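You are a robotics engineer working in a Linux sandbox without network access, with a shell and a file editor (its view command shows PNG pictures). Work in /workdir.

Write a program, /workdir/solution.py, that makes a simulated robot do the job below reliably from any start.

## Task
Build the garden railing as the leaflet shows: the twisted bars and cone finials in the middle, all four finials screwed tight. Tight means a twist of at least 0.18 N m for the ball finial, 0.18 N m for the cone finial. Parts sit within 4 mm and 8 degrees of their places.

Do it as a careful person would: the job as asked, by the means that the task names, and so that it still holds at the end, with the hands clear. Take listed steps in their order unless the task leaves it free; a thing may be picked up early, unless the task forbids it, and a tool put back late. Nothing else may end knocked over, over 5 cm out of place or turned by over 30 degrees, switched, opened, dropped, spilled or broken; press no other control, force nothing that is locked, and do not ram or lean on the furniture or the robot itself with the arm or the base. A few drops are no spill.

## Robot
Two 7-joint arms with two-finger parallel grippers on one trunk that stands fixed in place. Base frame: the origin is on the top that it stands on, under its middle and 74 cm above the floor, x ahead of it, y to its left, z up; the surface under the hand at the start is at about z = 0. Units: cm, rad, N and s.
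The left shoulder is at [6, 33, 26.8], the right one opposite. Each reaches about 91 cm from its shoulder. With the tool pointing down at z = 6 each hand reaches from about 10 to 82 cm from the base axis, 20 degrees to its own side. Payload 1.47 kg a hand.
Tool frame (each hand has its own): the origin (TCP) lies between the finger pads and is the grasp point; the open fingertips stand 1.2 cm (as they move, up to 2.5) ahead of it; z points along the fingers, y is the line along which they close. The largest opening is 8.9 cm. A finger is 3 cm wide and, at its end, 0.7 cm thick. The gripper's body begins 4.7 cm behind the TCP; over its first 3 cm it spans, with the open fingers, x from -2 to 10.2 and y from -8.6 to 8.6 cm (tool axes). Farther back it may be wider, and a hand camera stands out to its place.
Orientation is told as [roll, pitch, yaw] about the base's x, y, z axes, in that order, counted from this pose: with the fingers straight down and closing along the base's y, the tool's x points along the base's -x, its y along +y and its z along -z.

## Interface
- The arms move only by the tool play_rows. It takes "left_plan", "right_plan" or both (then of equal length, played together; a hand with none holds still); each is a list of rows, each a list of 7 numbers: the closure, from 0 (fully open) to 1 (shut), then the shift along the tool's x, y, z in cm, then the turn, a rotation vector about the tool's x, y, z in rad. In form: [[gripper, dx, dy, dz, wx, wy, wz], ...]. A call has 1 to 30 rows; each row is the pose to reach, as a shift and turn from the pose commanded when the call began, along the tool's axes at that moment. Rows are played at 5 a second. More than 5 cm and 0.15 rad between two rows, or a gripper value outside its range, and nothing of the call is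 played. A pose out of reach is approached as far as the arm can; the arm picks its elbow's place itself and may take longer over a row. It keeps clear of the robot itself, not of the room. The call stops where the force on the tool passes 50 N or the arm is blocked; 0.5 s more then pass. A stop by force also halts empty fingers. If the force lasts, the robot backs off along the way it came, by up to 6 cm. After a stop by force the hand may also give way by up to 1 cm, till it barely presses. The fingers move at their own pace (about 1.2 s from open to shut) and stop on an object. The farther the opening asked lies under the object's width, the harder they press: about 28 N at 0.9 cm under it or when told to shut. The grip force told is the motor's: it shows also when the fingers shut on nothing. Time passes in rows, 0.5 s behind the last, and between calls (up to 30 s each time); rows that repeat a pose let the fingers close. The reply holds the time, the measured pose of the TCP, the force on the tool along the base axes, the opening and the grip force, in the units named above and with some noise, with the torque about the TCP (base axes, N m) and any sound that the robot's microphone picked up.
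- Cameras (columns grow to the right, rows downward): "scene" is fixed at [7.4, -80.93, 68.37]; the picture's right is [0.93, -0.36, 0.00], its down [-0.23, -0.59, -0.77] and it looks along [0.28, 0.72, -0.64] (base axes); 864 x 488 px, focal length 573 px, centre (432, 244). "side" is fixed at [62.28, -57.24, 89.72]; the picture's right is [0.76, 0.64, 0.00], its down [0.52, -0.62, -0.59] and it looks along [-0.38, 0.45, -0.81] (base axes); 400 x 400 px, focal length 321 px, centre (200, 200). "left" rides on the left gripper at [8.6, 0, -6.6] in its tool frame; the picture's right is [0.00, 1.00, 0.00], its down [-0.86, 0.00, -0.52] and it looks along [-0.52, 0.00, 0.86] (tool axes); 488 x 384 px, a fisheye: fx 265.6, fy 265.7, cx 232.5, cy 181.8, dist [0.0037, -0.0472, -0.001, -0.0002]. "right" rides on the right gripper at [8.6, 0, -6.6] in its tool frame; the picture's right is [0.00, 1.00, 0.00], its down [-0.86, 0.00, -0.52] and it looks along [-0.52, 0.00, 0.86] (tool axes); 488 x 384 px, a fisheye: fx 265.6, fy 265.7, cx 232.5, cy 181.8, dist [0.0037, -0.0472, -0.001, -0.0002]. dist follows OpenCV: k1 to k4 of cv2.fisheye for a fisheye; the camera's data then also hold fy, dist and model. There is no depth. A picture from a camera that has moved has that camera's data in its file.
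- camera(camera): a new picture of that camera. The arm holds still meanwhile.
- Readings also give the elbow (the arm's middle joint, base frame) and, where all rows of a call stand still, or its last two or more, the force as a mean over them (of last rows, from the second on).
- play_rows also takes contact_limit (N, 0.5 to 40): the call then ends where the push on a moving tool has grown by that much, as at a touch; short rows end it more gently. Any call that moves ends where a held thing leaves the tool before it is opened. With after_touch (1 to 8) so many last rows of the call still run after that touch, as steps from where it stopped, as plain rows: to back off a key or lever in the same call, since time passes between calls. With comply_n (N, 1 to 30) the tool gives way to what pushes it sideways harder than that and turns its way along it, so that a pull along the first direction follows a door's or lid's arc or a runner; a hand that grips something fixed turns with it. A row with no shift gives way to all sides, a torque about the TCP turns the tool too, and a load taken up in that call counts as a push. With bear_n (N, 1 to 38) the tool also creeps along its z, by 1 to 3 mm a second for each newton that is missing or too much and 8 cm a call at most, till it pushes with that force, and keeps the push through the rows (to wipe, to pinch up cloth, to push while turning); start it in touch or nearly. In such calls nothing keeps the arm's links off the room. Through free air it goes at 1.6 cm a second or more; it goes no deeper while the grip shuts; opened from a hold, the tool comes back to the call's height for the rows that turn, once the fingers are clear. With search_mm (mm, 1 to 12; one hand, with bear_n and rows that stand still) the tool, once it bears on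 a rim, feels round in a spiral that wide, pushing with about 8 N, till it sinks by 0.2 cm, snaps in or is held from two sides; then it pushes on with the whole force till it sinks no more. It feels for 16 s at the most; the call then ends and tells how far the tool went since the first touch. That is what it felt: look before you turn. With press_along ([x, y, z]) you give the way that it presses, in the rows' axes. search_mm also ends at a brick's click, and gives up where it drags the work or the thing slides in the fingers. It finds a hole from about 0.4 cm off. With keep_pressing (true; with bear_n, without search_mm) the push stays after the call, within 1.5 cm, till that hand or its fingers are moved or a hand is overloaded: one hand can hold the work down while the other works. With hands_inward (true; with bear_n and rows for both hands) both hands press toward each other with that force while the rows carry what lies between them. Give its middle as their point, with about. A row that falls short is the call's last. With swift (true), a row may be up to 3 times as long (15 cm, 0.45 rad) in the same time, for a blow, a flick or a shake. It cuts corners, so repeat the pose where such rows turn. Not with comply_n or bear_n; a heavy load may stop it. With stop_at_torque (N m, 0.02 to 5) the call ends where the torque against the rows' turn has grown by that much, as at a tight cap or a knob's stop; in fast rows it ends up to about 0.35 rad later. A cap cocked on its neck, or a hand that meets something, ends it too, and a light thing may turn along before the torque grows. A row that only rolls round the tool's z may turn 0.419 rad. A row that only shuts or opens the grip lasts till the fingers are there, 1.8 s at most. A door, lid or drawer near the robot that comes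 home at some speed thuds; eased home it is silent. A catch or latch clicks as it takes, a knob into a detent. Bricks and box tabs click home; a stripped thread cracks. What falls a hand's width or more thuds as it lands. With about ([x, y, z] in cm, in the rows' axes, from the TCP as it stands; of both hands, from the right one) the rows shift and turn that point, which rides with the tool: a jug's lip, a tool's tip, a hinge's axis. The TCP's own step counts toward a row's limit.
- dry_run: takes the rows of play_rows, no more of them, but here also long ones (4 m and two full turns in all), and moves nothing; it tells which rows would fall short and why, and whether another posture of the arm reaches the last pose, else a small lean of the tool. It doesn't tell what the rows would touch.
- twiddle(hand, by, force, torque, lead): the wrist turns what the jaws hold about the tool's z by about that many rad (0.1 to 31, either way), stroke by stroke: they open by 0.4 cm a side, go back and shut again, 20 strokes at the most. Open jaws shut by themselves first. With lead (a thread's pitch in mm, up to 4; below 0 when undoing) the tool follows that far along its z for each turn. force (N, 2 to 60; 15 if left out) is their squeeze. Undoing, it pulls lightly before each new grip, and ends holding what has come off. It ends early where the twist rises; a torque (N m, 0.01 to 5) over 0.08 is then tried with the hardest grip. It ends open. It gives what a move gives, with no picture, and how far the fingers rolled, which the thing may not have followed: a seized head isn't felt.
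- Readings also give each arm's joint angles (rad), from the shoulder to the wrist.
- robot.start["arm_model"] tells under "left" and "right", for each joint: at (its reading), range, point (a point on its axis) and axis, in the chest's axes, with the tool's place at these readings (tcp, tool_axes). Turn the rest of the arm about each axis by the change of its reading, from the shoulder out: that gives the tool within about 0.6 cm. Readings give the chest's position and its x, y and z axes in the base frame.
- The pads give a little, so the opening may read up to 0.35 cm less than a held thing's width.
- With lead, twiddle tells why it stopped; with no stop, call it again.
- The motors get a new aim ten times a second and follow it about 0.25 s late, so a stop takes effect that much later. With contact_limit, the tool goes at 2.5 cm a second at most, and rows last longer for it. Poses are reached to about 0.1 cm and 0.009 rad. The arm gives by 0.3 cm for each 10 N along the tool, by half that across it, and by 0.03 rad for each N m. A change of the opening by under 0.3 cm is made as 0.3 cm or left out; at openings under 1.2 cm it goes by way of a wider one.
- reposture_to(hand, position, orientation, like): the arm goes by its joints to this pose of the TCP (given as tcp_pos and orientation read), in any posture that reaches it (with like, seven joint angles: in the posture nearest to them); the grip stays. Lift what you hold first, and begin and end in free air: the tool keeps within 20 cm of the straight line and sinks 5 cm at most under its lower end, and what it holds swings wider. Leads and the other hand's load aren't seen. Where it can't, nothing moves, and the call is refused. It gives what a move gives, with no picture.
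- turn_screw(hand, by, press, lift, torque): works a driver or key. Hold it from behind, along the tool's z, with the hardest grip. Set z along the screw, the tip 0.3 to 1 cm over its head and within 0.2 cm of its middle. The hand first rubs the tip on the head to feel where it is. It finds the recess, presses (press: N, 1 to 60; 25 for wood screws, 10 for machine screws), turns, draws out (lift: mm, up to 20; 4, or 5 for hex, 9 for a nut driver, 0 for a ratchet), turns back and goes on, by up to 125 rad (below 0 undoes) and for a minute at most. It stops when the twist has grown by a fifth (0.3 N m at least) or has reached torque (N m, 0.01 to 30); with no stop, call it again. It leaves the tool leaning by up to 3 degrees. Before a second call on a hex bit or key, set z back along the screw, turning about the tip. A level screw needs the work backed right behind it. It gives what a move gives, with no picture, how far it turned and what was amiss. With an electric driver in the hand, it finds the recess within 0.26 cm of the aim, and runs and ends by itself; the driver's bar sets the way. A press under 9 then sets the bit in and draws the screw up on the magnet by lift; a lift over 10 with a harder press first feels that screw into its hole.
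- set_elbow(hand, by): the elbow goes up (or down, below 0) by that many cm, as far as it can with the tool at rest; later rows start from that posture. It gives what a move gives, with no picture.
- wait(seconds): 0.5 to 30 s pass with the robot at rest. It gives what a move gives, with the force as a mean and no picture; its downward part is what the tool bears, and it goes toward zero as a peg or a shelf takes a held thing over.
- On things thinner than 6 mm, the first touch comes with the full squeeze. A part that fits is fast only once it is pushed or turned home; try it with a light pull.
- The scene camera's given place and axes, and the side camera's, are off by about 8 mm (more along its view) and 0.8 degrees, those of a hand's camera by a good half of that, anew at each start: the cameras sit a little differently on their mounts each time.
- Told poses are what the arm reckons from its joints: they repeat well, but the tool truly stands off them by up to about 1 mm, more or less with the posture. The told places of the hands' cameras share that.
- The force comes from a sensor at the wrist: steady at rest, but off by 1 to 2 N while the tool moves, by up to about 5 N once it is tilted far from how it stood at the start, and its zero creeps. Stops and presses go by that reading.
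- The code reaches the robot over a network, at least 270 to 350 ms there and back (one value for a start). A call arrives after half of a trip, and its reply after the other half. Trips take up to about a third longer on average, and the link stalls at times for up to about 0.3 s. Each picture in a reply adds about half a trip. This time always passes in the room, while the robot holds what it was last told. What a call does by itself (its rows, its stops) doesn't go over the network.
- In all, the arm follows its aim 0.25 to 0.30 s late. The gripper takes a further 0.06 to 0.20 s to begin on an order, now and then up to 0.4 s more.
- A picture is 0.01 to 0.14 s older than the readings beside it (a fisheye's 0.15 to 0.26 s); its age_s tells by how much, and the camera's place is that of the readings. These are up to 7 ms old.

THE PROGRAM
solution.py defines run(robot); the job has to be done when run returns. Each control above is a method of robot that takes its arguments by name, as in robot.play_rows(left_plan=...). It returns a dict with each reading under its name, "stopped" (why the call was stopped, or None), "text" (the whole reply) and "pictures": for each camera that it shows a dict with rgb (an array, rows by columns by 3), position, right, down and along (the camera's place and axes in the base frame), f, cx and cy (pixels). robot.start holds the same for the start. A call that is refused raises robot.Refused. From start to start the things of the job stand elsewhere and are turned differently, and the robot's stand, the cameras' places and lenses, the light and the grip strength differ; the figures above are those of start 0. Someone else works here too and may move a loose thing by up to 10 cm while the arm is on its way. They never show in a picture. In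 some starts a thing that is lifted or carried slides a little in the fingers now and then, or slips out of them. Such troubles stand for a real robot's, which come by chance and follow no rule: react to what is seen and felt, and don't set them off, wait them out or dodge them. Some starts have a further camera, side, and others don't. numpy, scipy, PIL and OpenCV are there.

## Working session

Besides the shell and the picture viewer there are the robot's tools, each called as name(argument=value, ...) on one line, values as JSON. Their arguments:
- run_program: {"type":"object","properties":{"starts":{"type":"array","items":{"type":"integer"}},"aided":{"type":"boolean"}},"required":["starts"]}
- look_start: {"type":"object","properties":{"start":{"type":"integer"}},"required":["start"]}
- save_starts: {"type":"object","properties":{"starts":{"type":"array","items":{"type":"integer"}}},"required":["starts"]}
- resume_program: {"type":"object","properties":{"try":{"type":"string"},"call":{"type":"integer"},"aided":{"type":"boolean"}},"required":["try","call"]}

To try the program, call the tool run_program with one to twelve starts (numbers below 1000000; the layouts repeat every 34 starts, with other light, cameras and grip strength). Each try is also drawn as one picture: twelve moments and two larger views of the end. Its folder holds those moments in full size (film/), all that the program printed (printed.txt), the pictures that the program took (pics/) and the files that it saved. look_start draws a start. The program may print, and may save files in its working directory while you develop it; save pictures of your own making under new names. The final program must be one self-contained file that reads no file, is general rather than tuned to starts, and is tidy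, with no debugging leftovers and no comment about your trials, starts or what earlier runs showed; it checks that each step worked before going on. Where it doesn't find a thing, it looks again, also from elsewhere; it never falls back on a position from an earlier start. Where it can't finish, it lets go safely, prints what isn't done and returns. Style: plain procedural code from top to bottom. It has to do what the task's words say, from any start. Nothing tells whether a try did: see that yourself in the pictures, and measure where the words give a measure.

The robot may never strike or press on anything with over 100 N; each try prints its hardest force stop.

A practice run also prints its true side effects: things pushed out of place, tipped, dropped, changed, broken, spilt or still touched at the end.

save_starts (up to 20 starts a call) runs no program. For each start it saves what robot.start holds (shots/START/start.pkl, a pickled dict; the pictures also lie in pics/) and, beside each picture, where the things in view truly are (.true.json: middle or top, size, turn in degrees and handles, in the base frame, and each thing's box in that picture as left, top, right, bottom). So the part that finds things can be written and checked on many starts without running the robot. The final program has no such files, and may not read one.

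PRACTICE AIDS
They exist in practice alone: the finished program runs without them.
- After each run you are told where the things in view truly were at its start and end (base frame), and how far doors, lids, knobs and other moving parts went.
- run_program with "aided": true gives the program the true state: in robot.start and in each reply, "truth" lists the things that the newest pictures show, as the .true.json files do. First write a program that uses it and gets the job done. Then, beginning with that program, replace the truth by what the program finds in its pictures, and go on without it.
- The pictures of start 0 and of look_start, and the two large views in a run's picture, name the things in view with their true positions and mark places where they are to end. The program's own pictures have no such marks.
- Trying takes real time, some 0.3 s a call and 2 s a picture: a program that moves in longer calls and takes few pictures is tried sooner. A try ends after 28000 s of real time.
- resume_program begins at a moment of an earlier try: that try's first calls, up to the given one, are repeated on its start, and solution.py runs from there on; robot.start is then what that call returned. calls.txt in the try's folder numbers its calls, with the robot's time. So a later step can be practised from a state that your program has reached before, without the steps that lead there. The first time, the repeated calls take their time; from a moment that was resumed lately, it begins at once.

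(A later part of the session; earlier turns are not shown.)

```bash
cd /workdir; cat dev/p2_motion.py
```

```text
# ---------------------------------------------------------------- arms: kinematics and clearance

OPEN = 8.88
SLIP = 3.3  # how far a bar may have slid down in the fingers
PARKED = np.array([0, -0.6, 0, 1.6, 0, 1.2, 0])
LENS = pose((8.6, 0, -6.6), np.array([[0, 1, 0], [-0.8559, 0, -0.5172], [-0.5172, 0, 0.8559]]).T)


def load_arms(start):
    for hand in HANDS:
        model = start["arm_model"][hand]
        axes = np.array(model["axis"], float)
        axes /= np.linalg.norm(axes, axis=1)[:, None]
        left, _, right = np.linalg.svd(np.array(model["tool_axes"], float).T)
        S["arm"][hand] = {"axes": axes, "cross": np.array([np.cross(np.eye(3), axis) for axis in axes]),
                          "points": np.array(model["point"], float), "at": np.array(model["at"], float),
                          "range": np.array(model["range"], float), "tool": pose(model["tcp"], left @ right),
                          "chest": np.array(start["chest position"], float)}


def shoulder(hand):
    return S["arm"][hand]["points"][0] + S["arm"][hand]["chest"]


def chain(hand, joints):
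    """For each row of joint angles: a point on every joint axis, the axes, and the tool's pose."""
    arm = S["arm"][hand]
    axes, place = np.tile(np.eye(3), (len(joints), 1, 1)), np.tile(arm["chest"], (len(joints), 1))
    points, directions = [], []
    for k in range(7):
        point, cross, angle = arm["points"][k], arm["cross"][k], (joints[:, k] - arm["at"][k])[:, None, None]
        points.append(axes @ point + place)
        directions.append(axes @ arm["axes"][k])
        axes = axes @ (np.eye(3) + np.sin(angle) * cross + (1 - np.cos(angle)) * (cross @ cross))
        place = points[-1] - axes @ point
    tools = np.tile(np.eye(4), (len(joints), 1, 1))
    tools[:, :3, :3], tools[:, :3, 3] = axes, place
    return np.stack(points, 1), np.stack(directions, 1), tools @ arm["tool"]


def solve(hand, joints, goals, rounds, weights=np.ones(7)):
    """Damped least squares from the given angles; returns the angles and whether they reach the goals."""
    joints = joints.copy()
    for _ in range(rounds + 1):
        points, axes, tools = chain(hand, joints)
        miss = np.hstack([(goals[:, :3, 3] - tools[:, :3, 3]) / 30,
                          turn_vector(goals[:, :3, :3] @ tools[:, :3, :3].transpose(0, 2, 1))])
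        jacobian = np.concatenate([np.cross(axes, tools[:, None, :3, 3] - points) / 30, axes], 2)
        weighted = jacobian * weights[:, None]
        square = jacobian.transpose(0, 2, 1) @ weighted + 2e-4 * np.eye(6)
        step = (weighted @ np.linalg.solve(square, miss[:, :, None]))[:, :, 0]
        joints += step * np.minimum(1, 0.5 / np.maximum(abs(step).max(1), 1e-9))[:, None]
    return joints, np.linalg.norm(miss, axis=1) < 0.004


def slack(hand, joints):
    """How far each posture is from a joint's end or from a stretched elbow."""
    ends = S["arm"][hand]["range"]
    return np.minimum(np.minimum(joints - ends[:, 0], ends[:, 1] - joints).min(-1), joints[..., 3] - 0.42)


def postures(hand, goals, swivels):
    """Elbow-up postures for the goals, with the upper arm's roll held at the given swivels."""
    arm = S["arm"][hand]
    joints = np.tile([0, -0.2, 0, 1.9, 0, 1.4, 0.0], (len(goals), 1))
    joints[:, 2] = swivels
    wrist, now = goals[:, :3, 3] - 20 * goals[:, :3, 2] - shoulder(hand), chain(hand, joints)[2][:, :3, 3] - shoulder(hand)
    joints[:, 0] = wrap(np.arctan2(wrist[:, 1], wrist[:, 0]) - np.arctan2(now[:, 1], now[:, 0])) * arm["axes"][0, 2]
    _, axes, tools = chain(hand, joints)
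    twist = tools[:, :3, :3].transpose(0, 2, 1) @ goals[:, :3, :3]
    joints[:, 6] = (np.arctan2(twist[:, 1, 0] - twist[:, 0, 1], twist[:, 0, 0] + twist[:, 1, 1])
                    * (axes[:, 6] * tools[:, :3, 2]).sum(1))
    joints, good = solve(hand, joints, goals, 16, np.array([1, 1, 0, 1, 1, 1, 1.0]))
    joints[:, [0, 4, 6]] = wrap(joints[:, [0, 4, 6]])
    return joints, good


def follow(hand, joints, starts, goals, steps):
    """The postures that the arm passes on straight tool moves, and whether it gets through."""
    passed, good = [], np.ones(len(joints), bool)
    spin = turn_vector(starts[:, :3, :3].transpose(0, 2, 1) @ goals[:, :3, :3])
    for share in np.arange(1, steps + 1) / steps:
        now = starts * (1 - share) + goals * share
        now[:, :3, :3] = starts[:, :3, :3] @ Rotation.from_rotvec(spin * share).as_matrix()
        before = joints
        joints, reached = solve(hand, joints, now, 3)
        good &= reached & (abs(joints - before).max(1) < 0.7) & (slack(hand, joints) > 0.06)
        passed.append(joints)
    return np.stack(passed, 1), good


def hand_spheres(gap):
    """Spheres (x, y, z, radius) that cover the gripper, in the tool frame."""
    tip, inner = tip_ahead(gap), gap / 2
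    spheres = [(x, side * (inner + out), tip - back, radius) for side in (1, -1)
               for out, back, radius, xs in ((0.35, 0.35, 0.36, (-1.2, -0.4, 0.4, 1.2)), (0.35, 1.1, 0.4, (-1.15, 0, 1.15)),
                                             (0.7, 2.2, 0.8, (-0.85, 0.85)), (0.7, 3.5, 0.9, (-0.8, 0.8)),
                                             (1.4, 5.0, 1.4, (-0.6, 0.6)), (2.8, 6.6, 1.9, (0,)))
               for x in xs]
    spheres += [(0, y, -6.7, 2.1) for y in (-3, -1, 1, 3)] + [(0, y, -10, 3.2) for y in (-3.2, 0, 3.2)]
    spheres += [(0, 0, z, 4.6) for z in (-13.5, -18, -22, -26)] + [(0, y, -15, 1.6) for y in (-5.2, 5.2)]
    spheres += [(-3.9, y, z, 1.7) for y in (-0.9, 0.9) for z in (-8.7, -11)]
    spheres += [(8.8, 0, -7.1, 2.3), (6.6, 0, -9.4, 1.4), (4.6, 0, -10.9, 1.4)]
    return np.array(spheres, float)


def load_spheres(kind, held):
    """Spheres that cover a part held at this pose in the tool frame."""
    if kind in PROFILES:
        own = np.array([(0, 0, z, r) for r, z in PROFILES[kind] if r - 0.3 < z < PROFILES[kind][-1][1] - r + 0.3])
    elif kind in BARS:
        own = np.array([(0, 0, z, 0.7) for z in np.linspace(0.7 - SLIP, 18.3, 16)])
    else:
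        own = [(x, y, 0.4, 0.45) for x in np.linspace(-13.4, 13.4, 21) for y in (-0.8, 0.8)]
        own = np.array(own + [(x, 0, 1.7, 1.7) for x in (-14, 14) if kind == "scrolled"])
    return np.column_stack([apply(held, own[:, :3]), own[:, 3]])


def link_spheres(points, axes):
    """Spheres along forearm and wrist (the first seven) and upper arm, for the output of chain."""
    base, elbow, wrist = points[:, 1], points[:, 3], points[:, 5]
    centres = [wrist, wrist + 5 * axes[:, 5], wrist - 5 * axes[:, 5]]
    centres += [wrist + (elbow - wrist) * share for share in (0.2, 0.4, 0.6, 0.8)]
    centres += [elbow + 4 * axes[:, 3], elbow - 4 * axes[:, 3], elbow * 0.7 + base * 0.3, elbow * 0.4 + base * 0.6]
    return np.stack(centres, 1), np.array([5.5, 5, 5, 6.5, 6.5, 7, 7.5, 7, 7, 7.5, 7.5])


def other(hand):
    return HANDS[1 - HANDS.index(hand)]


def column(hand):
    base = shoulder(hand)
    return [(pose(base * (1, 1, 0.5)), (0, 0, 12), 5.0), (pose(base * (1, 1, 0)), (0, 0, 0), 6.6), (pose(base), (0, 0, 2), 6.5),
            (pose(base * (1, 1, 0) + (-7, 0, 3.5)), (2, 1, 1), 1.5)]


def fixtures(skip=()):
    """Rounded boxes (frame, half sizes, rounding) for the things on the table, the walls and the robot's post."""
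    boxes = [(pose((0, 0, 4)), (0, 0, 4), 5.5), (pose((-3, 0, 10)), (6, 2, 0.5), 2), (pose((-6, 0, 45)), (4, 0, 35), 3)]
    for thing in S["things"]:
        if not any(thing is left_out for left_out in skip) and thing["pose"] is not None:
            boxes += [(thing["pose"] @ pose(middle, turn((sum(roll), 0, 0))), half, rounding)
                      for middle, half, rounding, *roll in BOXES[thing["kind"]]]
    return boxes + S["room"]


def obstacles(hand, skip=(), alone=False):
    """The fixtures and the other arm, as it stands or, for a hand that works alone, as it is parked."""
    points, axes, tools = chain(other(hand), (PARKED if alone else joints_now(other(hand)))[None])
    centres, radii = link_spheres(points, axes)
    arm = [(pose(centre), (0, 0, 0), radius) for centre, radius in zip(centres[0], radii)] + column(other(hand))
    arm = [(frame, half, rounding + (4.5 if alone or S["parked"][other(hand)] else 1)) for frame, half, rounding in arm]
    return fixtures(skip) + arm + [(tools[0] @ pose((2.5, 0, -12)), (5, 5, 12), 4.5)]


def box_distance(boxes, centres):
    """Distance of each point from the nearest box."""
    nearest = np.full(centres.shape[:-1], np.inf, np.float32)
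    centres = centres.astype(np.float32)
    for frame, half, rounding in boxes:
        out = abs((centres - np.float32(frame[:3, 3])) @ np.float32(frame[:3, :3])) - np.float32(half)
        inside = np.minimum(np.maximum(np.maximum(out[..., 0], out[..., 1]), out[..., 2]), 0)
        np.maximum(out, 0, out=out)
        np.minimum(nearest, np.sqrt(np.einsum("...k,...k", out, out)) + inside - rounding, out=nearest)
    return nearest


def clearance(hand, joints, spheres, boxes, floor=0.0):
    """For each posture, the least room of the arm with these tool spheres; floor lowers the table for the fingers."""
    points, axes, tools = chain(hand, joints)
    links, link_radii = link_spheres(points, axes)
    centres = np.concatenate([spheres[:, :3] @ tools[:, :3, :3].transpose(0, 2, 1) + tools[:, None, :3, 3], links], 1)
    radii = np.concatenate([spheres[:, 3] + np.clip(-spheres[:, 2] - 3, 0, 10) * 0.06, link_radii + 0.8])
    lowered = floor * np.concatenate([spheres[:, 2] > -2.2, np.zeros(len(link_radii))])
    room = np.minimum(box_distance(boxes, centres), centres[..., 2] + lowered) - radii
    own = box_distance(column(hand), centres[:, :-6]) - radii[:-6] + 0.6
    upper = (np.linalg.norm(centres[:, :len(spheres) + 3, None] - links[:, None, -4:], axis=3).min(2)
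             - radii[:len(spheres) + 3] - 5)
    return np.minimum(room.min(1), np.minimum(own.min(1), upper.min(1)))


def failures(hand, option):
    """How often this hand has failed at the last pose of the option."""
    gaps = [apart(tool, option["path"][-1]) for failed_hand, tool in S["failed"] if failed_hand == hand]
    return sum(distance < 2 and angle < 0.3 for distance, angle in gaps)


def blame(option):
    S["failed"].append((option["hand"], option["path"][-1]))


def choose(hand, options, gap, load=None, skip=(), alone=False, floor=1.5, swivels=(0, 0.5, -0.5, 1.1, -1.1)):
    """Ranks options {"path": tool poses, "cost": number} by whether the arm can follow them, and by their room."""
    spheres = hand_spheres(gap) if load is None else np.vstack([hand_spheres(gap), load])
    boxes, ranked = obstacles(hand, skip, alone), {}
    options = [dict(option, cost=option["cost"] + 4 * failures(hand, option)) for option in options]
    for swivel in swivels:
        todo = [k for k in range(len(options)) if k not in ranked or ranked[k]["room"] < 1.0]
        if not todo:
            break
        paths = np.array([options[k]["path"] for k in todo])
        joints, good = postures(hand, paths[:, 0], swivel)
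        good &= slack(hand, joints) > 0.1
        todo, paths, passed = np.array(todo)[good], paths[good], joints[good][:, None]
        if not len(todo):
            continue
        good = np.ones(len(todo), bool)
        for leg in range(paths.shape[1] - 1):
            distance, angle = np.max([apart(path[leg], path[leg + 1]) for path in paths], 0)
            steps = int(np.clip(max(distance / 2.5, angle / 0.25), 1, 8))
            more, through = follow(hand, passed[:, -1], paths[:, leg], paths[:, leg + 1], steps)
            passed, good = np.concatenate([passed, more], 1), good & through
        for k, row in zip(todo[good], passed[good]):
            room, ease = clearance(hand, row, spheres, boxes, floor).min(), slack(hand, row).min()
            score = 2 * min(room, 1.0) + 0.3 * min(room, 3.0) + 2 * min(ease, 0.4) - 0.3 * abs(swivel) - options[k]["cost"]
            if k not in ranked or score > ranked[k]["score"]:
                ranked[k] = dict(options[k], hand=hand, joints=row[0], room=room, score=score)
    return sorted(ranked.values(), key=lambda option: -option["score"])


# ---------------------------------------------------------------- arms: moves

def keep(reply):
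    S["reply"] = reply
    return reply


def reading(hand, name):
    return np.array(S["reply"][f"{hand}_{name}"], float)


def joints_now(hand):
    return reading(hand, "joint angles")


def gap_now(hand):
    return float(reading(hand, "finger_gap"))


def tool_now(hand):
    roll, pitch, yaw = reading(hand, "orientation")
    return tool_pose(reading(hand, "tcp_pos"), yaw, pitch, roll)


def pause(seconds=0.5):
    return keep(S["robot"].wait(seconds=seconds))


def play(hand, poses, gap=None, **how):
    """Plays one row per pose. Returns why the call was stopped, or None."""
    if gap is not None:
        S["closure"][hand] = float(np.clip(1 - gap / OPEN, 0, 1))
    reply = keep(S["robot"].play_rows(**{f"{hand}_plan": rows_for(hand, poses)}, **how))
    distance, angle = apart(tool_now(hand), poses[-1])
    short = "bear_n" not in how and (distance > 0.6 or angle > 0.05)
    S["aim"][hand] = tool_now(hand) if reply["stopped"] or short or "bear_n" in how else poses[-1]
    debug_move(hand, reply, short)
    return reply["stopped"] or ("fell short" if short else None)


def slide(hand, goal, gap=None, step=2.5, **how):
    """A straight tool move. Returns why it was stopped, or None."""
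    start = S["aim"][hand]
    distance, angle = apart(start, goal)
    count = int(np.ceil(max(distance / step, angle / 0.12, 1e-6)))
    poses = [between(start, goal, (k + 1) / count) for k in range(count)]
    for first in range(0, count, 24):
        stopped = play(hand, poses[first:first + 24], gap, **how)
        if stopped:
            return stopped
    return None


def set_gap(hand, gap):
    play(hand, [S["aim"][hand]], gap)
    return gap_now(hand)


def hoists(hand, joints, tool, heights):
    """Straight ways from a pose up to the given heights, upright or drawn in toward the shoulder."""
    inward = (shoulder(hand) - tool[:3, 3]) * (1, 1, 0)
    far = norm(inward)
    ways = []
    for height in heights:
        rise = max(height - tool[2, 3], 0)
        pull = np.clip(far - np.sqrt(max(60 ** 2 - max(height - 2, 0) ** 2, 400)) - 6, 0, rise) if far > 30 else -min(30 - far, rise / 2)
        ways += [raised(tool, rise), shifted(raised(tool, rise), inward / far * pull)]
    ways = np.array(ways)
    passed, good = follow(hand, np.tile(joints, (len(ways), 1)), np.tile(tool, (len(ways), 1, 1)), ways, 8)
    good |= np.linalg.norm(ways[:, :3, 3] - tool[:3, 3], axis=1) < 0.01
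    return ways, passed, good


def route(hand, joints, goal, load=None, skip=()):
    """The lowest clear way to a posture: up, across by the joints, down. Returns (room, top, top posture, top)."""
    gap = max(gap_now(hand), OPEN * (1 - S["closure"][hand]))
    spheres = hand_spheres(gap) if load is None else np.vstack([hand_spheres(gap), load])
    boxes, start = obstacles(hand, skip), S["aim"][hand]
    heights = [h for h in range(8, 60, 4) if h > min(start[2, 3], goal[2, 3]) - 4]
    ends = []
    for posture, tool in ((joints_now(hand), start), (joints, goal)):
        ways, passed, good = hoists(hand, posture, tool, heights)
        least = min(clearance(hand, posture[None], spheres, boxes)[0] - 0.2, 1.0)
        ends.append((ways, passed, good, least))
    best = None
    for k in range(len(heights)):
        tops = []
        for ways, passed, good, least in ends:
            tops += [(ways[n], passed[n, -1]) for n in (2 * k, 2 * k + 1)
                     if good[n] and clearance(hand, passed[n], spheres, boxes).min() >= least][:1]
        if len(tops) < 2:
            continue
        (first, from_joints), (second, to_joints) = tops
        shares = np.linspace(0, 1, int(6 + 9 * abs(to_joints - from_joints).max()))[:, None]
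        room = clearance(hand, from_joints + (to_joints - from_joints) * shares, spheres, boxes).min()
        if best is None or room > best[0] + 0.3:
            best = (room, first, to_joints, second)
        if room > 2.5:
            break
    return best


def travel(hand, option, load=None, skip=()):
    """Takes the hand to the first pose of a ranked option. Returns whether it got there."""
    goal = option["path"][0]
    way = route(hand, option["joints"], goal, load, skip)
    if way is None or way[0] < 0.6:
        return False
    _, first, joints, second = way
    S["parked"][hand] = False
    if apart(first, S["aim"][hand])[0] > 0.3 and slide(hand, first, step=4):
        return False
    roll, pitch, yaw = Rotation.from_matrix(second[:3, :3] @ DOWNWARD).as_euler("xyz")
    try:
        reply = keep(S["robot"].reposture_to(hand=hand, position=[float(v) for v in second[:3, 3]],
                                             orientation=[float(roll), float(pitch), float(yaw)],
                                             like=[float(v) for v in joints]))
    except S["robot"].Refused as refusal:
        debug("refused", refusal)
        return False
    S["aim"][hand] = tool_now(hand) if reply["stopped"] else second
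    if reply["stopped"] or (apart(second, goal)[0] > 0.01 and slide(hand, goal, step=4)):
        return False
    return apart(tool_now(hand), goal)[0] < 0.5


def rows_for(hand, poses):
    steps = [inverse(S["aim"][hand]) @ goal for goal in poses]
    return [[S["closure"][hand], *map(float, step[:3, 3]), *map(float, turn_vector(step[:3, :3]))] for step in steps]


def in_reach(hand, poses):
    return not len(poses) or "every row is in reach" in S["robot"].dry_run(**{f"{hand}_plan": rows_for(hand, poses)})["text"]


def go(ranked, load=None, skip=(), least=0.0, tries=6):
    """Travels to the best option that has room and a clear way, and returns it; None if there is none."""
    for option in [option for option in ranked if option["room"] > least][:tries]:
        arrived = travel(option["hand"], option, load, skip)
        if load is not None and gap_now(option["hand"]) < 0.4:
            raise Astray("the part has left the fingers")
        if arrived and in_reach(option["hand"], option["path"][1:]):
            return option
        blame(option)
        debug("option failed", option["path"][0][:3, 3], option["room"])
    return None


def park(hand):
    """Folds the arm high over its own base."""
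    joints = np.r_[PARKED[:6], np.clip(joints_now(hand)[6], -2.6, 2.6)]
    if not S["parked"][hand]:
        S["parked"][hand] = travel(hand, {"path": chain(hand, joints[None])[2], "joints": joints})
        debug("parked", hand, S["parked"][hand])


def employ(hand):
    park(other(hand))
    S["busy"] = hand
```

```bash
cd /workdir; cat dev/p3_vision.py dev/hooks.py
```

```text
# ---------------------------------------------------------------- pictures and outline fits

def make_view(picture, hand=None):
    left, _, right = np.linalg.svd(np.array([picture["right"], picture["down"], picture["along"]], float).T)
    view = {key: picture[key] for key in ("f", "fy", "cx", "cy", "dist", "rgb") if key in picture}
    view.update(hand=hand, told=pose(picture["position"], left @ right))
    view["eye"] = view["told"]
    view["image"] = cv2.GaussianBlur(np.float32(picture["rgb"]), (0, 0), 0.6)
    view["free"] = np.ones(view["image"].shape[:2], np.uint8)
    if hand:
        view.update(tool=tool_now(hand), gap=gap_now(hand), joints={each: joints_now(each) for each in HANDS})
        remount(view)
    return view


def remount(view):
    """Applies the hand's camera correction and masks the gripper and the dark corners of the lens."""
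    view["eye"] = nudged(view["told"], S["mount"][view["hand"]])
    rows, columns = np.indices(view["free"].shape)
    lit = np.hypot(columns - view["cx"], rows - view["cy"]) < 0.96 * view["f"]
    gripper = [(shape([*finger_solids(view["gap"]), PALM]), view["tool"])]
    view["free"] = np.uint8(lit & ~covered(view, gripper, 5 if S["mount"][view["hand"]].any() else 31))


def look(hand):
    return make_view(S["robot"].camera(camera=hand)["pictures"][hand], hand)


def project(view, points):
    local = (points - view["eye"][:3, 3]) @ view["eye"][:3, :3]
    if "dist" in view:
        radius = np.maximum(np.hypot(local[..., 0], local[..., 1]), 1e-9)
        angle = np.arctan2(radius, local[..., 2])
        square, k = np.minimum(angle, 1.2) ** 2, view["dist"]
        scale = angle * (1 + square * (k[0] + square * (k[1] + square * (k[2] + square * k[3])))) / radius
    else:
        scale = 1 / np.maximum(local[..., 2], 1e-3)
    return np.stack([view["f"] * local[..., 0] * scale + view["cx"],
                     view.get("fy", view["f"]) * local[..., 1] * scale + view["cy"]], -1)


def rays(view, pixels):
    plane = (np.asarray(pixels, float) - (view["cx"], view["cy"])) / (view["f"], view.get("fy", view["f"]))
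    radius = np.maximum(np.linalg.norm(plane, axis=-1), 1e-9)
    angle = np.arctan(radius)
    if "dist" in view:
        k = view["dist"]
        for _ in range(8):
            square = np.minimum(angle, 1.2) ** 2
            angle = radius / (1 + square * (k[0] + square * (k[1] + square * (k[2] + square * k[3]))))
    local = np.concatenate([plane * (np.sin(angle) / radius)[..., None], np.cos(angle)[..., None]], -1)
    return local @ view["eye"][:3, :3].T


def at_height(view, pixels, height):
    direction, eye = rays(view, pixels), view["eye"][:3, 3]
    return eye + direction * ((height - eye[2]) / np.minimum(direction[..., 2], -1e-3))[..., None]


def sample(image, pixels):
    pixels = np.float32(np.clip(pixels, -1e4, 1e4))
    return cv2.remap(image, pixels[..., 0], pixels[..., 1], cv2.INTER_LINEAR, borderMode=cv2.BORDER_CONSTANT)


def hull(view, points, index):
    """The corners of a convex solid that make its outline, in order."""
    out = points[index] - view["eye"][:3, 3]
    ahead = out.mean(0) / norm(out.mean(0))
    if (out @ ahead).min() < 0.2 or ahead @ view["eye"][:3, 2] < 0.05:
        return None
    right = np.cross(view["eye"][:3, 1], ahead)
    flat = np.stack([out @ right, out @ np.cross(ahead, right)], 1) / (out @ ahead)[:, None]
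    return index[cv2.convexHull(np.float32(flat * 1000), returnPoints=False).ravel()]


def silhouette(view, points, model, zoom=1, hulls=None):
    mask = np.zeros(np.array(view["free"].shape) * zoom, np.uint8)
    shares = np.linspace(0, 1, 7)[None, :-1, None]
    for corners in hulls or [hull(view, points, index) for index in model["solids"]]:
        if corners is not None:
            line = points[corners][:, None] * (1 - shares) + points[np.roll(corners, -1)][:, None] * shares
            polygon = np.clip((project(view, line.reshape(-1, 3)) + 0.5) * zoom - 0.5, -1e4, 1e4)
            cv2.fillPoly(mask, [np.int32(np.round(polygon * 16))], 1, cv2.LINE_8, 4)
    return mask


def covered(view, parts, margin=5):
    """The picture's pixels on or next to the given (shape, pose) pairs."""
    mask = np.zeros_like(view["free"])
    for model, frame in parts:
        mask |= silhouette(view, apply(frame, model["points"]), model)
    return cv2.dilate(mask, np.ones((margin, margin), np.uint8)) > 0


def without(view, parts):
    return dict(view, free=np.uint8((view["free"] > 0) & ~covered(view, parts)))


def stations(view, points, loop, step):
    """Evenly spaced places round a loop of corners: (corner, next corner, share, pixel, outward normal)."""
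    after = np.roll(loop, -1)
    lengths = np.clip(np.linalg.norm(project(view, points[loop]) - project(view, points[after]), axis=1), 1e-6, 600)
    ends = np.r_[0, np.cumsum(lengths)]
    marks = np.arange(step / 2, ends[-1], step)
    k = np.searchsorted(ends, marks) - 1
    first, second, share = loop[k], after[k], ((marks - ends[k]) / lengths[k])[:, None]
    places = points[first] + (points[second] - points[first]) * share
    pixels = project(view, places)
    tangent = project(view, places + (points[second] - points[first]) * 1e-3) - pixels
    return first, second, share, pixels, tangent[:, ::-1] * (1, -1) / np.maximum(np.hypot(*tangent.T), 1e-12)[:, None]


def within(polygon, pixels, margin):
    return np.array([cv2.pointPolygonTest(polygon, tuple(map(float, pixel)), True) > margin for pixel in pixels], bool)


def outline(view, points, model, step=2.5):
    """Stations on the visible outline and hole rims, each with the colour that rises outward across its edge."""
    hulls = [hull(view, points, index) for index in model["solids"]]
    pieces = [stations(view, points, corners, step) for corners in hulls if corners is not None]
    if not sum(len(piece[0]) for piece in pieces):
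        return None
    marks = [np.concatenate(column) for column in zip(*pieces)]
    outside = marks[3][:, None] + marks[4][:, None] * np.array([[1.2], [3.0]])
    seen = sample(silhouette(view, points, model, 2, hulls), outside * 2 + 0.5).max(1) == 0
    pieces = [(*marks, model["colours"][marks[0]] * seen[:, None])]
    for rim, lower in model["holes"]:
        mouth = np.float32(project(view, points[rim]))
        if cv2.contourArea(mouth, True) > -8:
            continue
        marks, sign = stations(view, points, rim[::-1], step * 0.6), 1
        if lower is not None:
            sign = np.where(within(np.float32(project(view, points[lower])), marks[3], 0), -1, 1)[:, None]
            below = stations(view, points, lower[::-1], step * 0.6)
            pieces.append((*below, -model["colours"][below[0]] * within(mouth, below[3], 1)[:, None]))
        pieces.append((*marks, model["colours"][marks[0]] * sign))
    marks = [np.concatenate(column) for column in zip(*pieces)]
    seen = marks[5].any(1) & (sample(view["free"], marks[3][:, None] + marks[4][:, None] * np.array([[-2.0], [3.0]])).min(1) > 0)
    return [column[seen] for column in marks] if seen.any() else None


def edge_offsets(view, pixels, normal, colours, reach):
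    """How far along each normal the picture's edge lies, and how clear it is (0 to 1)."""
    offsets = np.arange(-reach - 1, reach + 1.01, 0.5)
    profile = sample(view["image"], pixels[:, None] + normal[:, None] * offsets[:, None])
    rise, offsets = profile[:, 2:] - profile[:, :-2], offsets[1:-1]
    slope = np.einsum("nkc,nc->nk", rise, colours[:, :3]) + np.linalg.norm(rise, axis=2) * colours[:, 3:]
    peaks = (slope[:, 1:-1] >= slope[:, 2:]) & (slope[:, 1:-1] >= slope[:, :-2])
    score = slope[:, 1:-1] * np.exp(-0.5 * (offsets[1:-1] / reach) ** 2) * peaks
    k, rows = score.argmax(1) + 1, np.arange(len(score))
    before, peak, after = slope[rows, k - 1], slope[rows, k], slope[rows, k + 1]
    fine = np.clip(0.5 * (before - after) / np.minimum(before - 2 * peak + after, -1e-6), -1, 1)
    return offsets[k] + 0.5 * fine, np.clip(peak / 10, 0, 1) * (score.max(1) > 2.5)


def fit(arrange, model, spread, reaches=(8, 5, 3, 2, 2)):
    """Finds the numbers x for which arrange(x), a list of (view, pose of the model), matches the pictures' edges.

    spread says how far each number may be from zero. Returns x and the share of the outline that lies on edges.
    """
    spread = np.array(spread, float)
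    x, quality = np.zeros(len(spread)), 0.0
    for reach in reaches:
        found = []
        for k, (view, frame) in enumerate(arrange(x)):
            marks = outline(view, apply(frame, model["points"]), model)
            if marks:
                first, second, share, pixels, normal, colours = marks
                offset, weight = edge_offsets(view, pixels, normal, colours, reach)
                own = model["points"][first] * (1 - share) + model["points"][second] * share
                found.append((k, own, normal, (pixels * normal).sum(1) + offset, weight))
        if sum(len(entry[1]) for entry in found) < 8:
            return x, 0.0

        def misses(numbers):
            scene = arrange(numbers)
            return np.concatenate([(project(scene[k][0], apply(scene[k][1], own)) * normal).sum(1) - edge
                                   for k, own, normal, edge, _ in found])

        clear, miss = np.concatenate([entry[4] for entry in found]), misses(x)
        jacobian = np.stack([(misses(x + unit * 1e-4) - miss) / 1e-4 for unit in np.eye(len(x))], 1)
        step = np.zeros(len(x))
        for width in (reach, reach / 2, reach / 3, reach / 4, reach / 4):
            weight = clear / (1 + ((miss + jacobian @ step) / width) ** 2) ** 2
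            step = -np.linalg.solve(jacobian.T @ (jacobian * weight[:, None]) + np.diag(spread ** -2),
                                    jacobian.T @ (weight * miss) + x / spread ** 2)
        x += step
        quality = float(np.mean((abs(miss + jacobian @ step) < 0.9) & (clear > 0)))
    return x, quality


def fit_pose(views, model, guess, spread, reaches=(8, 5, 3, 2, 2), about=None):
    """Fits a thing that stands still; spread is along and round the axes of the pose about (its own, if left out)."""
    about = guess if about is None else about
    own = inverse(about) @ guess
    x, quality = fit(lambda x: [(view, nudged(about, x) @ own) for view in views], model, np.maximum(spread, 1e-5), reaches)
    return nudged(about, x) @ own, quality


def facing(point, distance, yaw, pitch=0.0, roll=0.0, right=0.0, down=-0.1):
    """The tool pose from which the camera sees the point at this distance and at this place in its picture."""
    tool = tool_pose((0, 0, 0), yaw, pitch, roll)
    eye = tool @ LENS
    direction = eye[:3, :3] @ (np.tan(right), np.tan(down), 1)
    return shifted(tool, point - direction / norm(direction) * distance - eye[:3, 3])


# DEV-BEGIN
import pickle, time
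DEV = {"log": [], "pics": [], "t0": time.time(), "label": ""}
np.set_printoptions(precision=3, suppress=True, linewidth=200)
def debug(*a):
    with open("log.txt", "a") as f: print(f"[{S['reply']['clock']:.0f} p{len(DEV['pics'])}]", *a, file=f)
class Spy:
    def __init__(s, r): s.r = r; s.Refused = r.Refused; s.start = r.start
    def __getattr__(s, n):
        def f(**k):
            try: rep = getattr(s.r, n)(**k)
            except s.Refused as e:
                DEV["log"].append({"call": n, "args": k, "refused": str(e)}); raise
            DEV["log"].append({a: b for a, b in rep.items() if a != "pictures"} | {"call": n, "args": k})
            if "truth" in rep: DEV["truth"] = rep["truth"]
            return rep
        return f
_look = look
def look(hand):
    v = _look(hand)
    DEV["pics"].append({k: x for k, x in v.items() if k not in ("image", "free", "rgb", "tints")} | {"joints": {h: joints_now(h) for h in HANDS}, "mount": S["mount"][hand].copy(), "label": DEV["label"], "call": len(DEV["log"]), "truth": DEV.get("truth")})
    return v
def debug_move(hand, r, short):
    if short or (r["stopped"] and "force on the tool changed" not in r["stopped"]) or "sound" in r["text"] or "heard" in r["text"]: say("MOVE", hand)
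def say(tag,h):
    r=S['reply']; debug(tag,r[h+'_tcp_pos'],r[h+'_orientation'],'F',r[h+'_contact_force'],'gap',r[h+'_finger_gap'],*[l[:150] for l in r['text'].split('\n') if not l.startswith(('clock','left_','right_','chest')) and 'force on the tool changed' not in l and 'allow a turn' not in l])
def tr(name, near):
    T=[t for t in DEV.get('truth') or [] if name in t['name']]
    if T:
        t=min(T,key=lambda t:norm(np.array(t['centre'])-near)); debug('   TRUE',t['name'],t['centre'],t['foot_top_z'],t['yaw'],t['tilt'])
def label(t): DEV["label"] = t
def dev_save():
    pickle.dump({"log": DEV["log"], "pics": DEV["pics"], "start": {k: v for k, v in S["robot"].start.items() if k != "pictures"}, "S": {k: v for k, v in S.items() if k not in ("robot", "views")}}, open("data.pkl", "wb"))
    print("real time", round(time.time() - DEV["t0"]), "cpu", round(time.process_time()))
# DEV-END
```

```bash
cd /workdir; cat dev/p4_find.py
```

```text
# ---------------------------------------------------------------- the things on the table

def foot():
    return S["foot"]["pose"]


def of_kind(*kinds):
    return [thing for thing in S["things"] if thing["kind"] in kinds]


def built():
    return [thing for thing in S["things"] if "seat" in thing]


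def loose(*kinds):
    return [thing for thing in of_kind(*kinds) if "seat" not in thing]


def besides(*things):
    return [thing for thing in S["things"] if not any(thing is left_out for left_out in things)]


def missing(kind):
    return COUNTS[kind] - len(of_kind(kind))


def lying(frame):
    return lean(frame) > 0.9


def middle_of(kind, frame):
    return apply(frame, (0, 0, MIDDLES[kind]))


def drawn(things):
    return [(SHAPES[thing["kind"]], thing["pose"]) for thing in things if thing["kind"] != "block" and thing["pose"] is not None]


def railing_shape():
    return joined([(SHAPES["foot"], np.eye(4))] + [(SHAPES[thing["kind"]], thing["seat"]) for thing in built()])


def move_foot(frame):
    S["foot"]["pose"] = frame
    for thing in built():
        thing["pose"] = frame @ thing["seat"]


# ---------------------------------------------------------------- finding things in the pictures

CELL, CORNER = 0.5, np.array([-15.0, -90.0])
CELLS = CORNER + CELL * np.stack(np.indices((230, 330)), -1)
TINTS = ("iron", "copper", "brass", "wood", "paper", "light")
TINT_OF = {"knuckle": "copper", "ball": "brass", "cone": "brass"}
TEMPLATES = {  # (tint, height, patch, weight) in the thing's own frame
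    "foot": [("iron", 2.6, rectangle(15.5, 1.2), 0.5),
             *[("iron", 1.3, rectangle(1.1, 1.4, x, y), 0.125) for x in (-14, 14) for y in (-3.9, 3.9)],
             *[("iron", 1.3, rectangle(10.5, 0.7, 0, y), -0.4) for y in (-4, 4)],
             *[("iron", 1.3, rectangle(0.6, 4, x), -0.1) for x in (-17.8, 17.8)]],
    **{kind: [("iron", 1.3, rectangle(12, 0.8), 0.6), *[("iron", 1.3, rectangle(0.8, 0.8, x), 0.2) for x in (1.1 - end, end - 1.1)],
              *[("iron", 1.3, rectangle(13, 0.4, 0, y), -0.4) for y in (-2.7, 2.7)],
              *[("iron", 1.3, rectangle(0.7, 0.8, x), -0.2) for x in (-end - 1.3, end + 1.3)]]
       for kind, end in (("straight", 13.8), ("scrolled", 15.6))},
    "block": [*[("light", 4, rectangle(10, 0.7, 0, y), 0.7) for y in (-2.7, 2.7)],
              *[("light", 4, rectangle(0.5, 3.2, x), 0.3) for x in (-9.6, 9.6)],
              *[("light", 4, rectangle(10, 0.5, 0, y), -0.7) for y in (-4.7, 4.7)],
              *[("light", 4, rectangle(0.5, 3.2, x), -0.3) for x in (-11.5, 11.5)],
              ("wood", 4, rectangle(12, 5), 0.5), *[("iron", 9, rectangle(0.5, 0.5, x), 0.15) for x in BLOCK_X]],
    "leaflet": [("paper", 1.3, rectangle(20, 0.4, 0, -8.1), 0.4), ("wood", 0, rectangle(20, 0.6, 0, -10.9), 0.3),
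                *[("paper", z, rectangle(0.5, 1.2, x, 0.7 * z - 9.5), 0.1) for z in (4, 9, 20) for x in (-20.2, 20.2)],
                *[("paper", z, rectangle(0.5, 1.2, x, 0.7 * z - 9.5), -0.1) for z in (4, 9, 20) for x in (-22.2, 22.2)]],
}
POSTURES = {  # how a round part can rest: (lean, height of its foot, height of its middle on the part)
    "knuckle": [(0, 0, 1.5), (np.pi / 2, 1.35, 1.5)], "ball": [(0, 0, 2.0), (1.52, 1.2, 2.0)], "cone": [(0, 0, 2.1), (1.76, 1.7, 2.1)]}


def tints(view):
    """How much each pixel looks like each material, judged against the wood of the table."""
    if "tints" not in view:
        logs = np.log(view["image"] + 6)
        tone = np.stack([logs[..., 1], logs[..., 0] - logs[..., 1], logs[..., 1] - logs[..., 2]], -1)
        seen = tone[::4, ::4][view["free"][::4, ::4] > 0]
        warmth = seen[:, 1] / 2 + seen[:, 2]
        wood = np.percentile(warmth, 80)
        for _ in range(3):
            near = abs(warmth - wood) < 0.12
            wood = np.median(warmth[near])
        light, red, yellow = np.moveaxis(tone - np.median(seen[near], 0), -1, 0)
        grey, dark = np.clip(-(red / 2 + yellow + 0.08) / 0.17, 0, 1), np.clip(-(light + 0.45) / 0.4, 0, 1)
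        copper, brass = np.clip((red - yellow / 4 - 0.07) / 0.12, 0, 1), np.clip((yellow - 1.3 * red - 0.12) / 0.15, 0, 1)
        paper, coloured = grey * np.clip((light + 0.15) / 0.3, 0, 1), np.maximum(copper, brass)
        iron = np.maximum(grey * np.clip((0.35 - light) / 0.3, 0, 1), dark) * (1 - coloured)
        view["tints"] = dict(zip(TINTS, (iron, copper, brass, (1 - grey) * (1 - coloured), paper, np.clip(light, -0.6, 0.6))))
    return view["tints"]


def unblocked(view):
    """The view without the robot's own body and, once it is known, the leaflet."""
    balls = [(0, 0, 4, 5), (-3, 0, 10, 6), *[(-6, 0, z, 5) for z in range(16, 70, 7)]]
    for hand in HANDS:
        points, axes, tools = chain(hand, view["joints"][hand][None])
        centres, radii = link_spheres(points, axes)
        balls += [(*shoulder(hand)[:2], z, 5.8) for z in range(3, 34, 4)] + list(np.column_stack([centres[0], radii]))
        if hand != view["hand"]:
            balls += [(*apply(tools[0], (2, 0, z)), 8.5) for z in (-2, -10, -20)]
    balls = np.array(balls)
    out = balls[:, :3] - view["eye"][:3, 3]
    limits = np.sqrt(np.maximum((out ** 2).sum(1) - balls[:, 3] ** 2, 0))
    sight = rays(view, np.stack(np.indices(view["free"].shape)[::-1], -1)[2::4, 2::4])
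    hidden = cv2.resize(np.uint8((sight @ out.T > limits).any(-1)), view["free"].shape[::-1], interpolation=cv2.INTER_NEAREST)
    tints(view)
    return without(dict(view, free=view["free"] & (1 - hidden)), drawn(of_kind("leaflet")))


def charter(views):
    """Returns chart(tint, height): the tint on a level plane, as the mean of the views, in cells."""
    sights, charts = {}, {}

    def chart(tint, height):
        if height not in sights:
            points = np.dstack([CELLS, np.full(CELLS.shape[:2], height)])
            sights[height] = []
            for view in views:
                pixels = np.float32(project(view, points))
                nearness = (40 / np.linalg.norm(points - view["eye"][:3, 3], axis=2)) ** 2
                sights[height].append((pixels, np.float32(sample(view["free"], pixels) * nearness)))
        if (tint, height) not in charts:
            total = sum(weight * (1 if tint == "seen" else sample(view["tints"][tint], pixels))
                        for view, (pixels, weight) in zip(views, sights[height]))
            charts[tint, height] = total if tint == "seen" else total / (chart("seen", height) + 0.1)
        return charts[tint, height]

    return chart


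def patch_mask(polygon, frame, size, corner):
    corners = (apply(frame, level(polygon, 0))[:, 1::-1] - corner[::-1]) / CELL
    fine = cv2.fillPoly(np.zeros(np.array(size) * 3, np.float32), [np.int32(np.round((corners * 3 + 1) * 16))], 1, cv2.LINE_8, 4)
    return cv2.resize(fine, size[::-1], interpolation=cv2.INTER_AREA)


def match(chart, template, allowed, turns=np.pi, count=60):
    """The level pose, among the allowed cells, at which a template fits the charts best, and its score."""
    reach = int(max(np.hypot(*np.array(patch).T).max() for _, _, patch, _ in template) / CELL) + 2
    best = (None, -np.inf)
    for yaw in np.arange(count) * turns / count:
        kernels = {}
        for tint, height, patch, weight in template:
            mask = patch_mask(patch, flat_pose(0, 0, 0, yaw), (2 * reach + 1,) * 2, np.full(2, -reach * CELL))
            kernels[tint, height] = kernels.get((tint, height), 0) + mask * weight / mask.sum()
        score = sum(cv2.filter2D(chart(*key), -1, kernel, borderType=cv2.BORDER_CONSTANT) for key, kernel in kernels.items())
        cell = np.unravel_index(np.argmax(np.where(allowed, score, -9)), score.shape)
        if score[cell] > best[1]:
            best = (flat_pose(*CELLS[cell], 0, yaw), float(score[cell]))
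    return best


def outside(things, half_y=2.2):
    """The cells of the table that are off the middle lines of these long things."""
    far, right, left = S["edges"]
    allowed = (CELLS[..., 0] > -10) & (CELLS[..., 0] < far) & (CELLS[..., 1] > right) & (CELLS[..., 1] < left)
    for thing in things:
        allowed &= patch_mask(rectangle(19, half_y), thing["pose"], allowed.shape, CORNER) < 0.5
    return allowed


def table_edges(chart):
    """Where the table ends ahead of the robot, to its right and to its left."""
    seen = np.minimum(chart("seen", 0), 0.3)
    wood, edges = chart("wood", 0) * seen, []
    for axis, band, start, step in ((0, slice(90, 270), 120, 1), (1, slice(40, 160), 110, -1), (1, slice(40, 160), 250, 1)):
        share = np.moveaxis(wood, axis, 0)[:, band].sum(1) / (np.moveaxis(seen, axis, 0)[:, band].sum(1) + 1e-6)
        bare = np.flatnonzero(share[start::step] < 0.4)
        edges.append(CORNER[axis] + CELL * (start + step * (bare[0] if len(bare) else len(share[start::step]))))
    return edges


def nearest_views(views, point, count):
    """The views that show the point best."""
    def badness(view):
        around = point + np.array([(0, 0, 0), (2, 0, 0), (-2, 0, 0), (0, 2, 0), (0, -2, 0)])
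        hidden = 1 - sample(view["free"], project(view, around)[None]).mean()
        return norm(view["eye"][:3, 3] - point) * (1 + 4 * hidden)
    return sorted(views, key=badness)[:count]


def overlap(views, kind, frame):
    """How well a part's silhouettes agree with the pixels of its colour there (intersection over union)."""
    both = either = 1e-6
    for view in views:
        mask = silhouette(view, apply(frame, SHAPES[kind]["points"]), SHAPES[kind])
        x, y, width, height = cv2.boundingRect(mask)
        rim = int(0.3 * min(width, height)) + 1
        window = np.s_[max(y - rim, 0):y + height + rim, max(x - rim, 0):x + width + rim]
        mask, tint, free = mask[window], tints(view)[TINT_OF[kind]][window], view["free"][window]
        both, either = both + (np.minimum(mask, tint) * free).sum(), either + (np.maximum(mask, tint) * free).sum()
    return both / either


def refit(kind, frame, views, reaches=(8, 5, 3, 2, 2)):
    """Fits a resting thing anew. Returns its pose and the quality."""
    model, about = SHAPES[kind], flat_pose(*middle_of(kind, frame), heading(frame[:3, 0]))
    if kind in RAILS:
        spread = (0.7, 0.7, 0.3, 0.1, 0.02, 0.1)
    elif kind in BARS and lean(frame) < 0.3:
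        spread, about = (0.7, 0.7, 0, 0.03, 0.03, 0.01), pose(apply(frame, (0, 0, 2)))
        model = dict(model, points=np.maximum(model["points"], (-1, -1, BLOCK_TOP - BLOCK_FLOOR)))
    else:
        spread = (0.7, 0.7, 0, 0, 0, 0.2 * (kind not in PROFILES or lean(frame) > 0.3))
    return fit_pose(views, model, frame, spread, reaches, about)


def identify(kinds, spot, views):
    """Which of the round parts lies or stands at the spot, and how. Returns (score, kind, pose)."""
    found = []
    for kind in kinds:
        for tilt, rise, middle in POSTURES[kind]:
            frames = [flat_pose(*spot[:2], rise, yaw) @ pose((-middle * np.sin(tilt), 0, 0), turn((0, tilt, 0)))
                      for yaw in np.arange(12 if tilt else 1) * np.pi / 6]
            frames.sort(key=lambda frame: -overlap(views, kind, frame))
            for frame in frames[:1] + [frame for frame in frames if frame[:3, 2] @ frames[0][:3, 2] < -0.4][:1]:
                frame, quality = refit(kind, frame, views, (5, 3, 2, 2))
                found.append((0.7 * overlap(views, kind, frame) + 0.3 * quality, kind, frame))
    debug("identify", [(kind[0] + "ls"[lean(frame) < .3], round(float(score), 2)) for score, kind, frame in found])
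    return max(found, key=lambda entry: entry[0])


def peaks(values, allowed, count, least):
    """The middles of the strongest blobs of a chart."""
    values, found = cv2.GaussianBlur(values, (0, 0), 1.2) * allowed, []
    while len(found) < count and values.max() > least:
        spot = CELLS[np.unravel_index(values.argmax(), values.shape)]
        for _ in range(3):
            weight = np.maximum(values - 0.4 * values.max(), 0) * (np.linalg.norm(CELLS - spot, axis=2) < 2.6)
            spot = (CELLS * weight[..., None]).sum((0, 1)) / weight.sum()
        found.append(np.r_[spot, 1.3])
        values[np.linalg.norm(CELLS - spot, axis=2) < 3.0] = 0
    return found


def find_round_parts(chart, views):
    for tint, kinds in (("copper", ["knuckle"]), ("brass", FINIALS)):
        for spot in peaks(chart(tint, 1.3), outside([]), sum(map(missing, kinds)) + 2, 0.2):
            if any(map(missing, kinds)):
                score, kind, frame = identify(kinds, spot, nearest_views(views, spot, 4))
                if score > 0.5 and missing(kind):
                    S["things"].append({"kind": kind, "pose": frame})


def find_rails(chart, views):
    while any(map(missing, RAILS)):
        allowed = outside([S["foot"], *loose(*RAILS)])
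        frame, score, kind = max([(*match(chart, TEMPLATES[kind], allowed), kind) for kind in RAILS if missing(kind)],
                                 key=lambda entry: entry[1])
        near = nearest_views(views, frame[:3, 3], 5)
        guesses = [frame @ pose((0, 0, z), turn((roll, 0, 0))) for z, roll in ((0, 0), (1.2, 0), (0.8, 0.6), (0.8, -0.6))]
        fits = [refit(kind, guess, near, (4, 3, 2, 2)) for guess in guesses]
        frame, quality = max(fits, key=lambda entry: entry[1])
        debug("rail", kind, round(score, 2), [round(q, 2) for _, q in fits], frame[:3, 3], round(lean(frame), 2))
        if score < 0.35 or quality < 0.4:
            return
        S["things"].append({"kind": kind, "pose": frame})


def find_block(chart, views):
    frame, score = match(chart, TEMPLATES["block"], outside([S["foot"]], 4))
    frame, quality = refit("block", frame, nearest_views(views, frame[:3, 3], 5))
    debug("block", round(score, 2), round(quality, 2))
    if score > 0.6:
        S["things"].append({"kind": "block", "pose": frame})


def find_bars(views):
    """Finds which holes of the block hold a bar, and which of the bars are twisted."""
    for block in of_kind("block"):
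        near, holes = nearest_views(views, block["pose"][:3, 3], 4), []
        for x in BLOCK_X:
            fits = {kind: refit(kind, block["pose"] @ pose((x, 0, BLOCK_FLOOR)), near, (6, 4, 3, 2, 2)) for kind in BARS}
            holes.append((fits["twisted"][1] - fits["plain"][1], fits))
            debug("bar", x, [round(q, 2) for _, q in fits.values()])
        for twist, fits in sorted(holes, key=lambda hole: -abs(hole[0])):
            for kind in sorted(BARS, key=lambda kind: -fits[kind][1]):
                if missing(kind) and fits[kind][1] > 0.5:
                    S["things"].append({"kind": kind, "pose": fits[kind][0]})
                    break


def calibrate(views):
    """Fits the foot and the mounts of both hand cameras to the views. Returns the quality."""
    clear, start = [without(view, drawn(besides(S["foot"]))) for view in views], foot()

    def arrange(x):
        mounts = {hand: S["mount"][hand] + change for hand, change in zip(HANDS, x[3:].reshape(2, 6))}
        frame = nudged(start, (x[0], x[1], 0, 0, 0, x[2]))
        return [(dict(view, eye=nudged(view["told"], mounts[view["hand"]])), frame) for view in clear]

    x, quality = fit(arrange, SHAPES["foot"], [1, 1, 0.1] + ([0.4] * 3 + [0.01] * 3) * 2, (10, 7, 5, 3, 2, 2))
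    debug("calibrate", len(views), x, round(quality, 2))
    if quality < 0.75:
        raise Astray("the foot rail is not in the same place in all pictures")
    move_foot(arrange(x)[0][1])
    for hand, change in zip(HANDS, x[3:].reshape(2, 6)):
        S["mount"][hand] = S["mount"][hand] + change
    for view in views:
        remount(view)


def fit_railing(views, start, reaches=(8, 5, 3, 2, 2)):
    """Fits the foot with all that is built on it, and keeps the result if it is good. Returns whether it is."""
    views = [without(view, drawn(besides(S["foot"], *built()))) for view in views]
    frame, quality = fit_pose(views, railing_shape(), start, (0.5, 0.5, 0, 0, 0, 0.03), reaches)
    debug("railing", (inverse(foot()) @ frame)[:2, 3], round(quality, 2))
    if quality > 0.4:
        move_foot(frame)
    return quality > 0.4


def find_railing(views):
    """Finds the railing near its last place, or else anywhere in the views. Returns whether it is found."""
    if not fit_railing(views, foot()):
        frame, _ = match(charter([unblocked(view) for view in views]), TEMPLATES["foot"], outside([]))
        return fit_railing(views, frame @ flat_pose(0, 0, 0, np.pi * (frame[:3, 0] @ foot()[:3, 0] < 0)))
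    return True


# ---------------------------------------------------------------- looking round

OVERVIEW = [(26, 6, 0.0), (50, 18, 0.6), (34, 22, 1.57), (46, 10, 3.14)]  # x, y and yaw of the left hand
UNSEEN = (pose((70, 0, 0)), (49, 200, 27), 0)  # where things may stand as long as none is known


def fence(far, right, left):
    """Walls ahead of the robot and at its sides."""
    return [(pose((far + 50, 0, 50)), (50, 300, 100), 0), (pose((0, max(left, 47) + 50, 50)), (300, 50, 100), 0),
            (pose((0, min(right, -47) - 50, 50)), (300, 50, 100), 0)]


def view_from(hand, tools):
    """A list with the picture from the best of these (tool pose, cost) pairs, or an empty one."""
    employ(hand)
    ranked = choose(hand, [{"path": [tool], "cost": cost} for tool, cost in tools], gap_now(hand), swivels=(0, 0.6, -0.6))
    return [look(hand)] if go(ranked, least=0.8, tries=4) else []


def view_of(point, distances, yaws, pitches):
    """A list with one picture of the point, by either hand; earlier distances, yaws and pitches are preferred."""
    tools = [(facing(point, distance, yaw, pitch), 0.5 * (a + c) + 0.25 * b)
             for a, distance in enumerate(distances) for b, yaw in enumerate(yaws) for c, pitch in enumerate(pitches)]
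    for hand in (S["busy"], other(S["busy"])):
        ranked = choose(hand, [{"path": [tool], "cost": cost} for tool, cost in tools], OPEN, alone=True, swivels=(0,))
        views = any(option["room"] > 1 for option in ranked) and view_from(hand, tools)
        if views:
            return views
    return []


def overview():
    views = []
    label("over")
    for hand in (S["busy"], other(S["busy"])):
        side = 1 if hand == "left" else -1
        for x, y, yaw in OVERVIEW:
            views += view_from(hand, [(tool_pose((x, side * y, 42), side * (yaw + more), 0.1), abs(more)) for more in (0, 0.3, -0.3)])
    if len(views) < 3:
        raise Stuck("the hands cannot get to where the table is seen")
    return views


def foot_views():
    """Close pictures of the foot from many sides, by both hands."""
    views, middle = [], foot()[:3, 3] + 2 * UP
    label("cal")
    for hand in (S["busy"], other(S["busy"])):
        side, bearing = (1 if hand == "left" else -1), heading(middle - shoulder(hand))
        for yaw, pitch, roll, right in ((0.9, 0.5, 0, 0.35), (0.9, -0.1, 0, -0.3), (2.3, 0.3, 0.35, 0), (3.7, 0.55, 0, -0.3),
                                        (3.7, 0, 0, 0.3), (5.2, 0.3, -0.35, 0)):
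            views += view_from(hand, [(facing(middle, distance, bearing + side * (yaw + more), pitch, roll, right), abs(more) + distance / 10)
                                      for more in (0, 0.3, -0.3) for distance in (26, 30, 35, 41)])
    return views


def take_stock(views):
    """Finds all loose things anew."""
    S["things"] = [*of_kind("foot", "leaflet"), *built()]
    views = [without(unblocked(view), drawn(built())) for view in views]
    chart = charter(views)
    find_block(chart, views)
    find_bars(views)
    find_rails(chart, views)
    find_round_parts(chart, views)


def block_views():
    """Pictures from both sides of the bars in the block, which show their twist."""
    views = []
    label("block")
    for block in of_kind("block") if loose(*BARS) or any(map(missing, BARS)) else ():
        for side in (1, -1):
            across = heading(side * block["pose"][:3, 1])
            views += view_of(block["pose"][:3, 3] + 9 * UP, (27, 32, 38), across + np.array([0, 0.4, -0.4, 0.8, -0.8]), (-0.2, 0.1))
    return views


def complete_stock(views, needed):
    """Takes stock; as long as a needed kind is short, looks more closely at one part of the table after another."""
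    take_stock(views)
    views = views + block_views()
    take_stock(views)
    far, right, left = S["edges"]
    spots = [np.array([x, y, 0]) for x in np.arange(2, far, 24) for y in np.linspace(right + 10, left - 10, 6)]
    while spots and any(map(missing, needed)):
        seen = charter([unblocked(view) for view in views])("seen", 1.3)
        spots.sort(key=lambda spot: np.median(seen[np.linalg.norm(CELLS - spot[:2], axis=2) < 12]))
        label("more")
        debug("short of", [kind for kind in COUNTS if missing(kind)])
        for spot in spots[:3]:
            views += view_of(spot, (38, 46, 54), np.arange(8) * np.pi / 4, (0.3, -0.1))
        del spots[:3]
        take_stock(views)
    debug("stock", [(thing["kind"], thing["pose"][:3, 3].round(1), round(lean(thing["pose"]), 2)) for thing in besides(*built())])


def first_survey():
    """Finds the room, the foot and the loose things, and how the hand cameras sit on their mounts."""
    links = np.vstack([link_spheres(*chain(hand, joints_now(hand)[None])[:2])[0][0] for hand in HANDS])
    S.update(things=[], edges=(100, -90, 75))
    S["room"] = [UNSEEN, *fence(max(68, links[:, 0].max() + 16), links[:, 1].min() - 14, links[:, 1].max() + 14)]
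    for hand in ("right", "left", "right"):
        park(hand)
    S["room"] = [UNSEEN, *fence(68, 0, 0)]
    views = overview()
    clear = [unblocked(view) for view in views]
    frame, score = match(charter(clear), TEMPLATES["leaflet"], outside([]), 2 * np.pi, 120)
    if score > 0.6:
        S["things"].append({"kind": "leaflet", "pose": frame})
    chart = charter([unblocked(view) for view in views])
    S["edges"] = table_edges(chart)
    S["foot"] = {"kind": "foot", "pose": match(chart, TEMPLATES["foot"], outside([]))[0]}
    S["things"].append(S["foot"])
    calibrate(views)
    take_stock(views)
    S["room"] = fence(*S["edges"])
    views += foot_views()
    calibrate(views)
    complete_stock(views, COUNTS)


def survey(kind):
    """Looks the table over again after something has moved."""
    views = overview()
    if not find_railing(views):
        raise Astray("the railing is not found")
    complete_stock(views, [kind])
```

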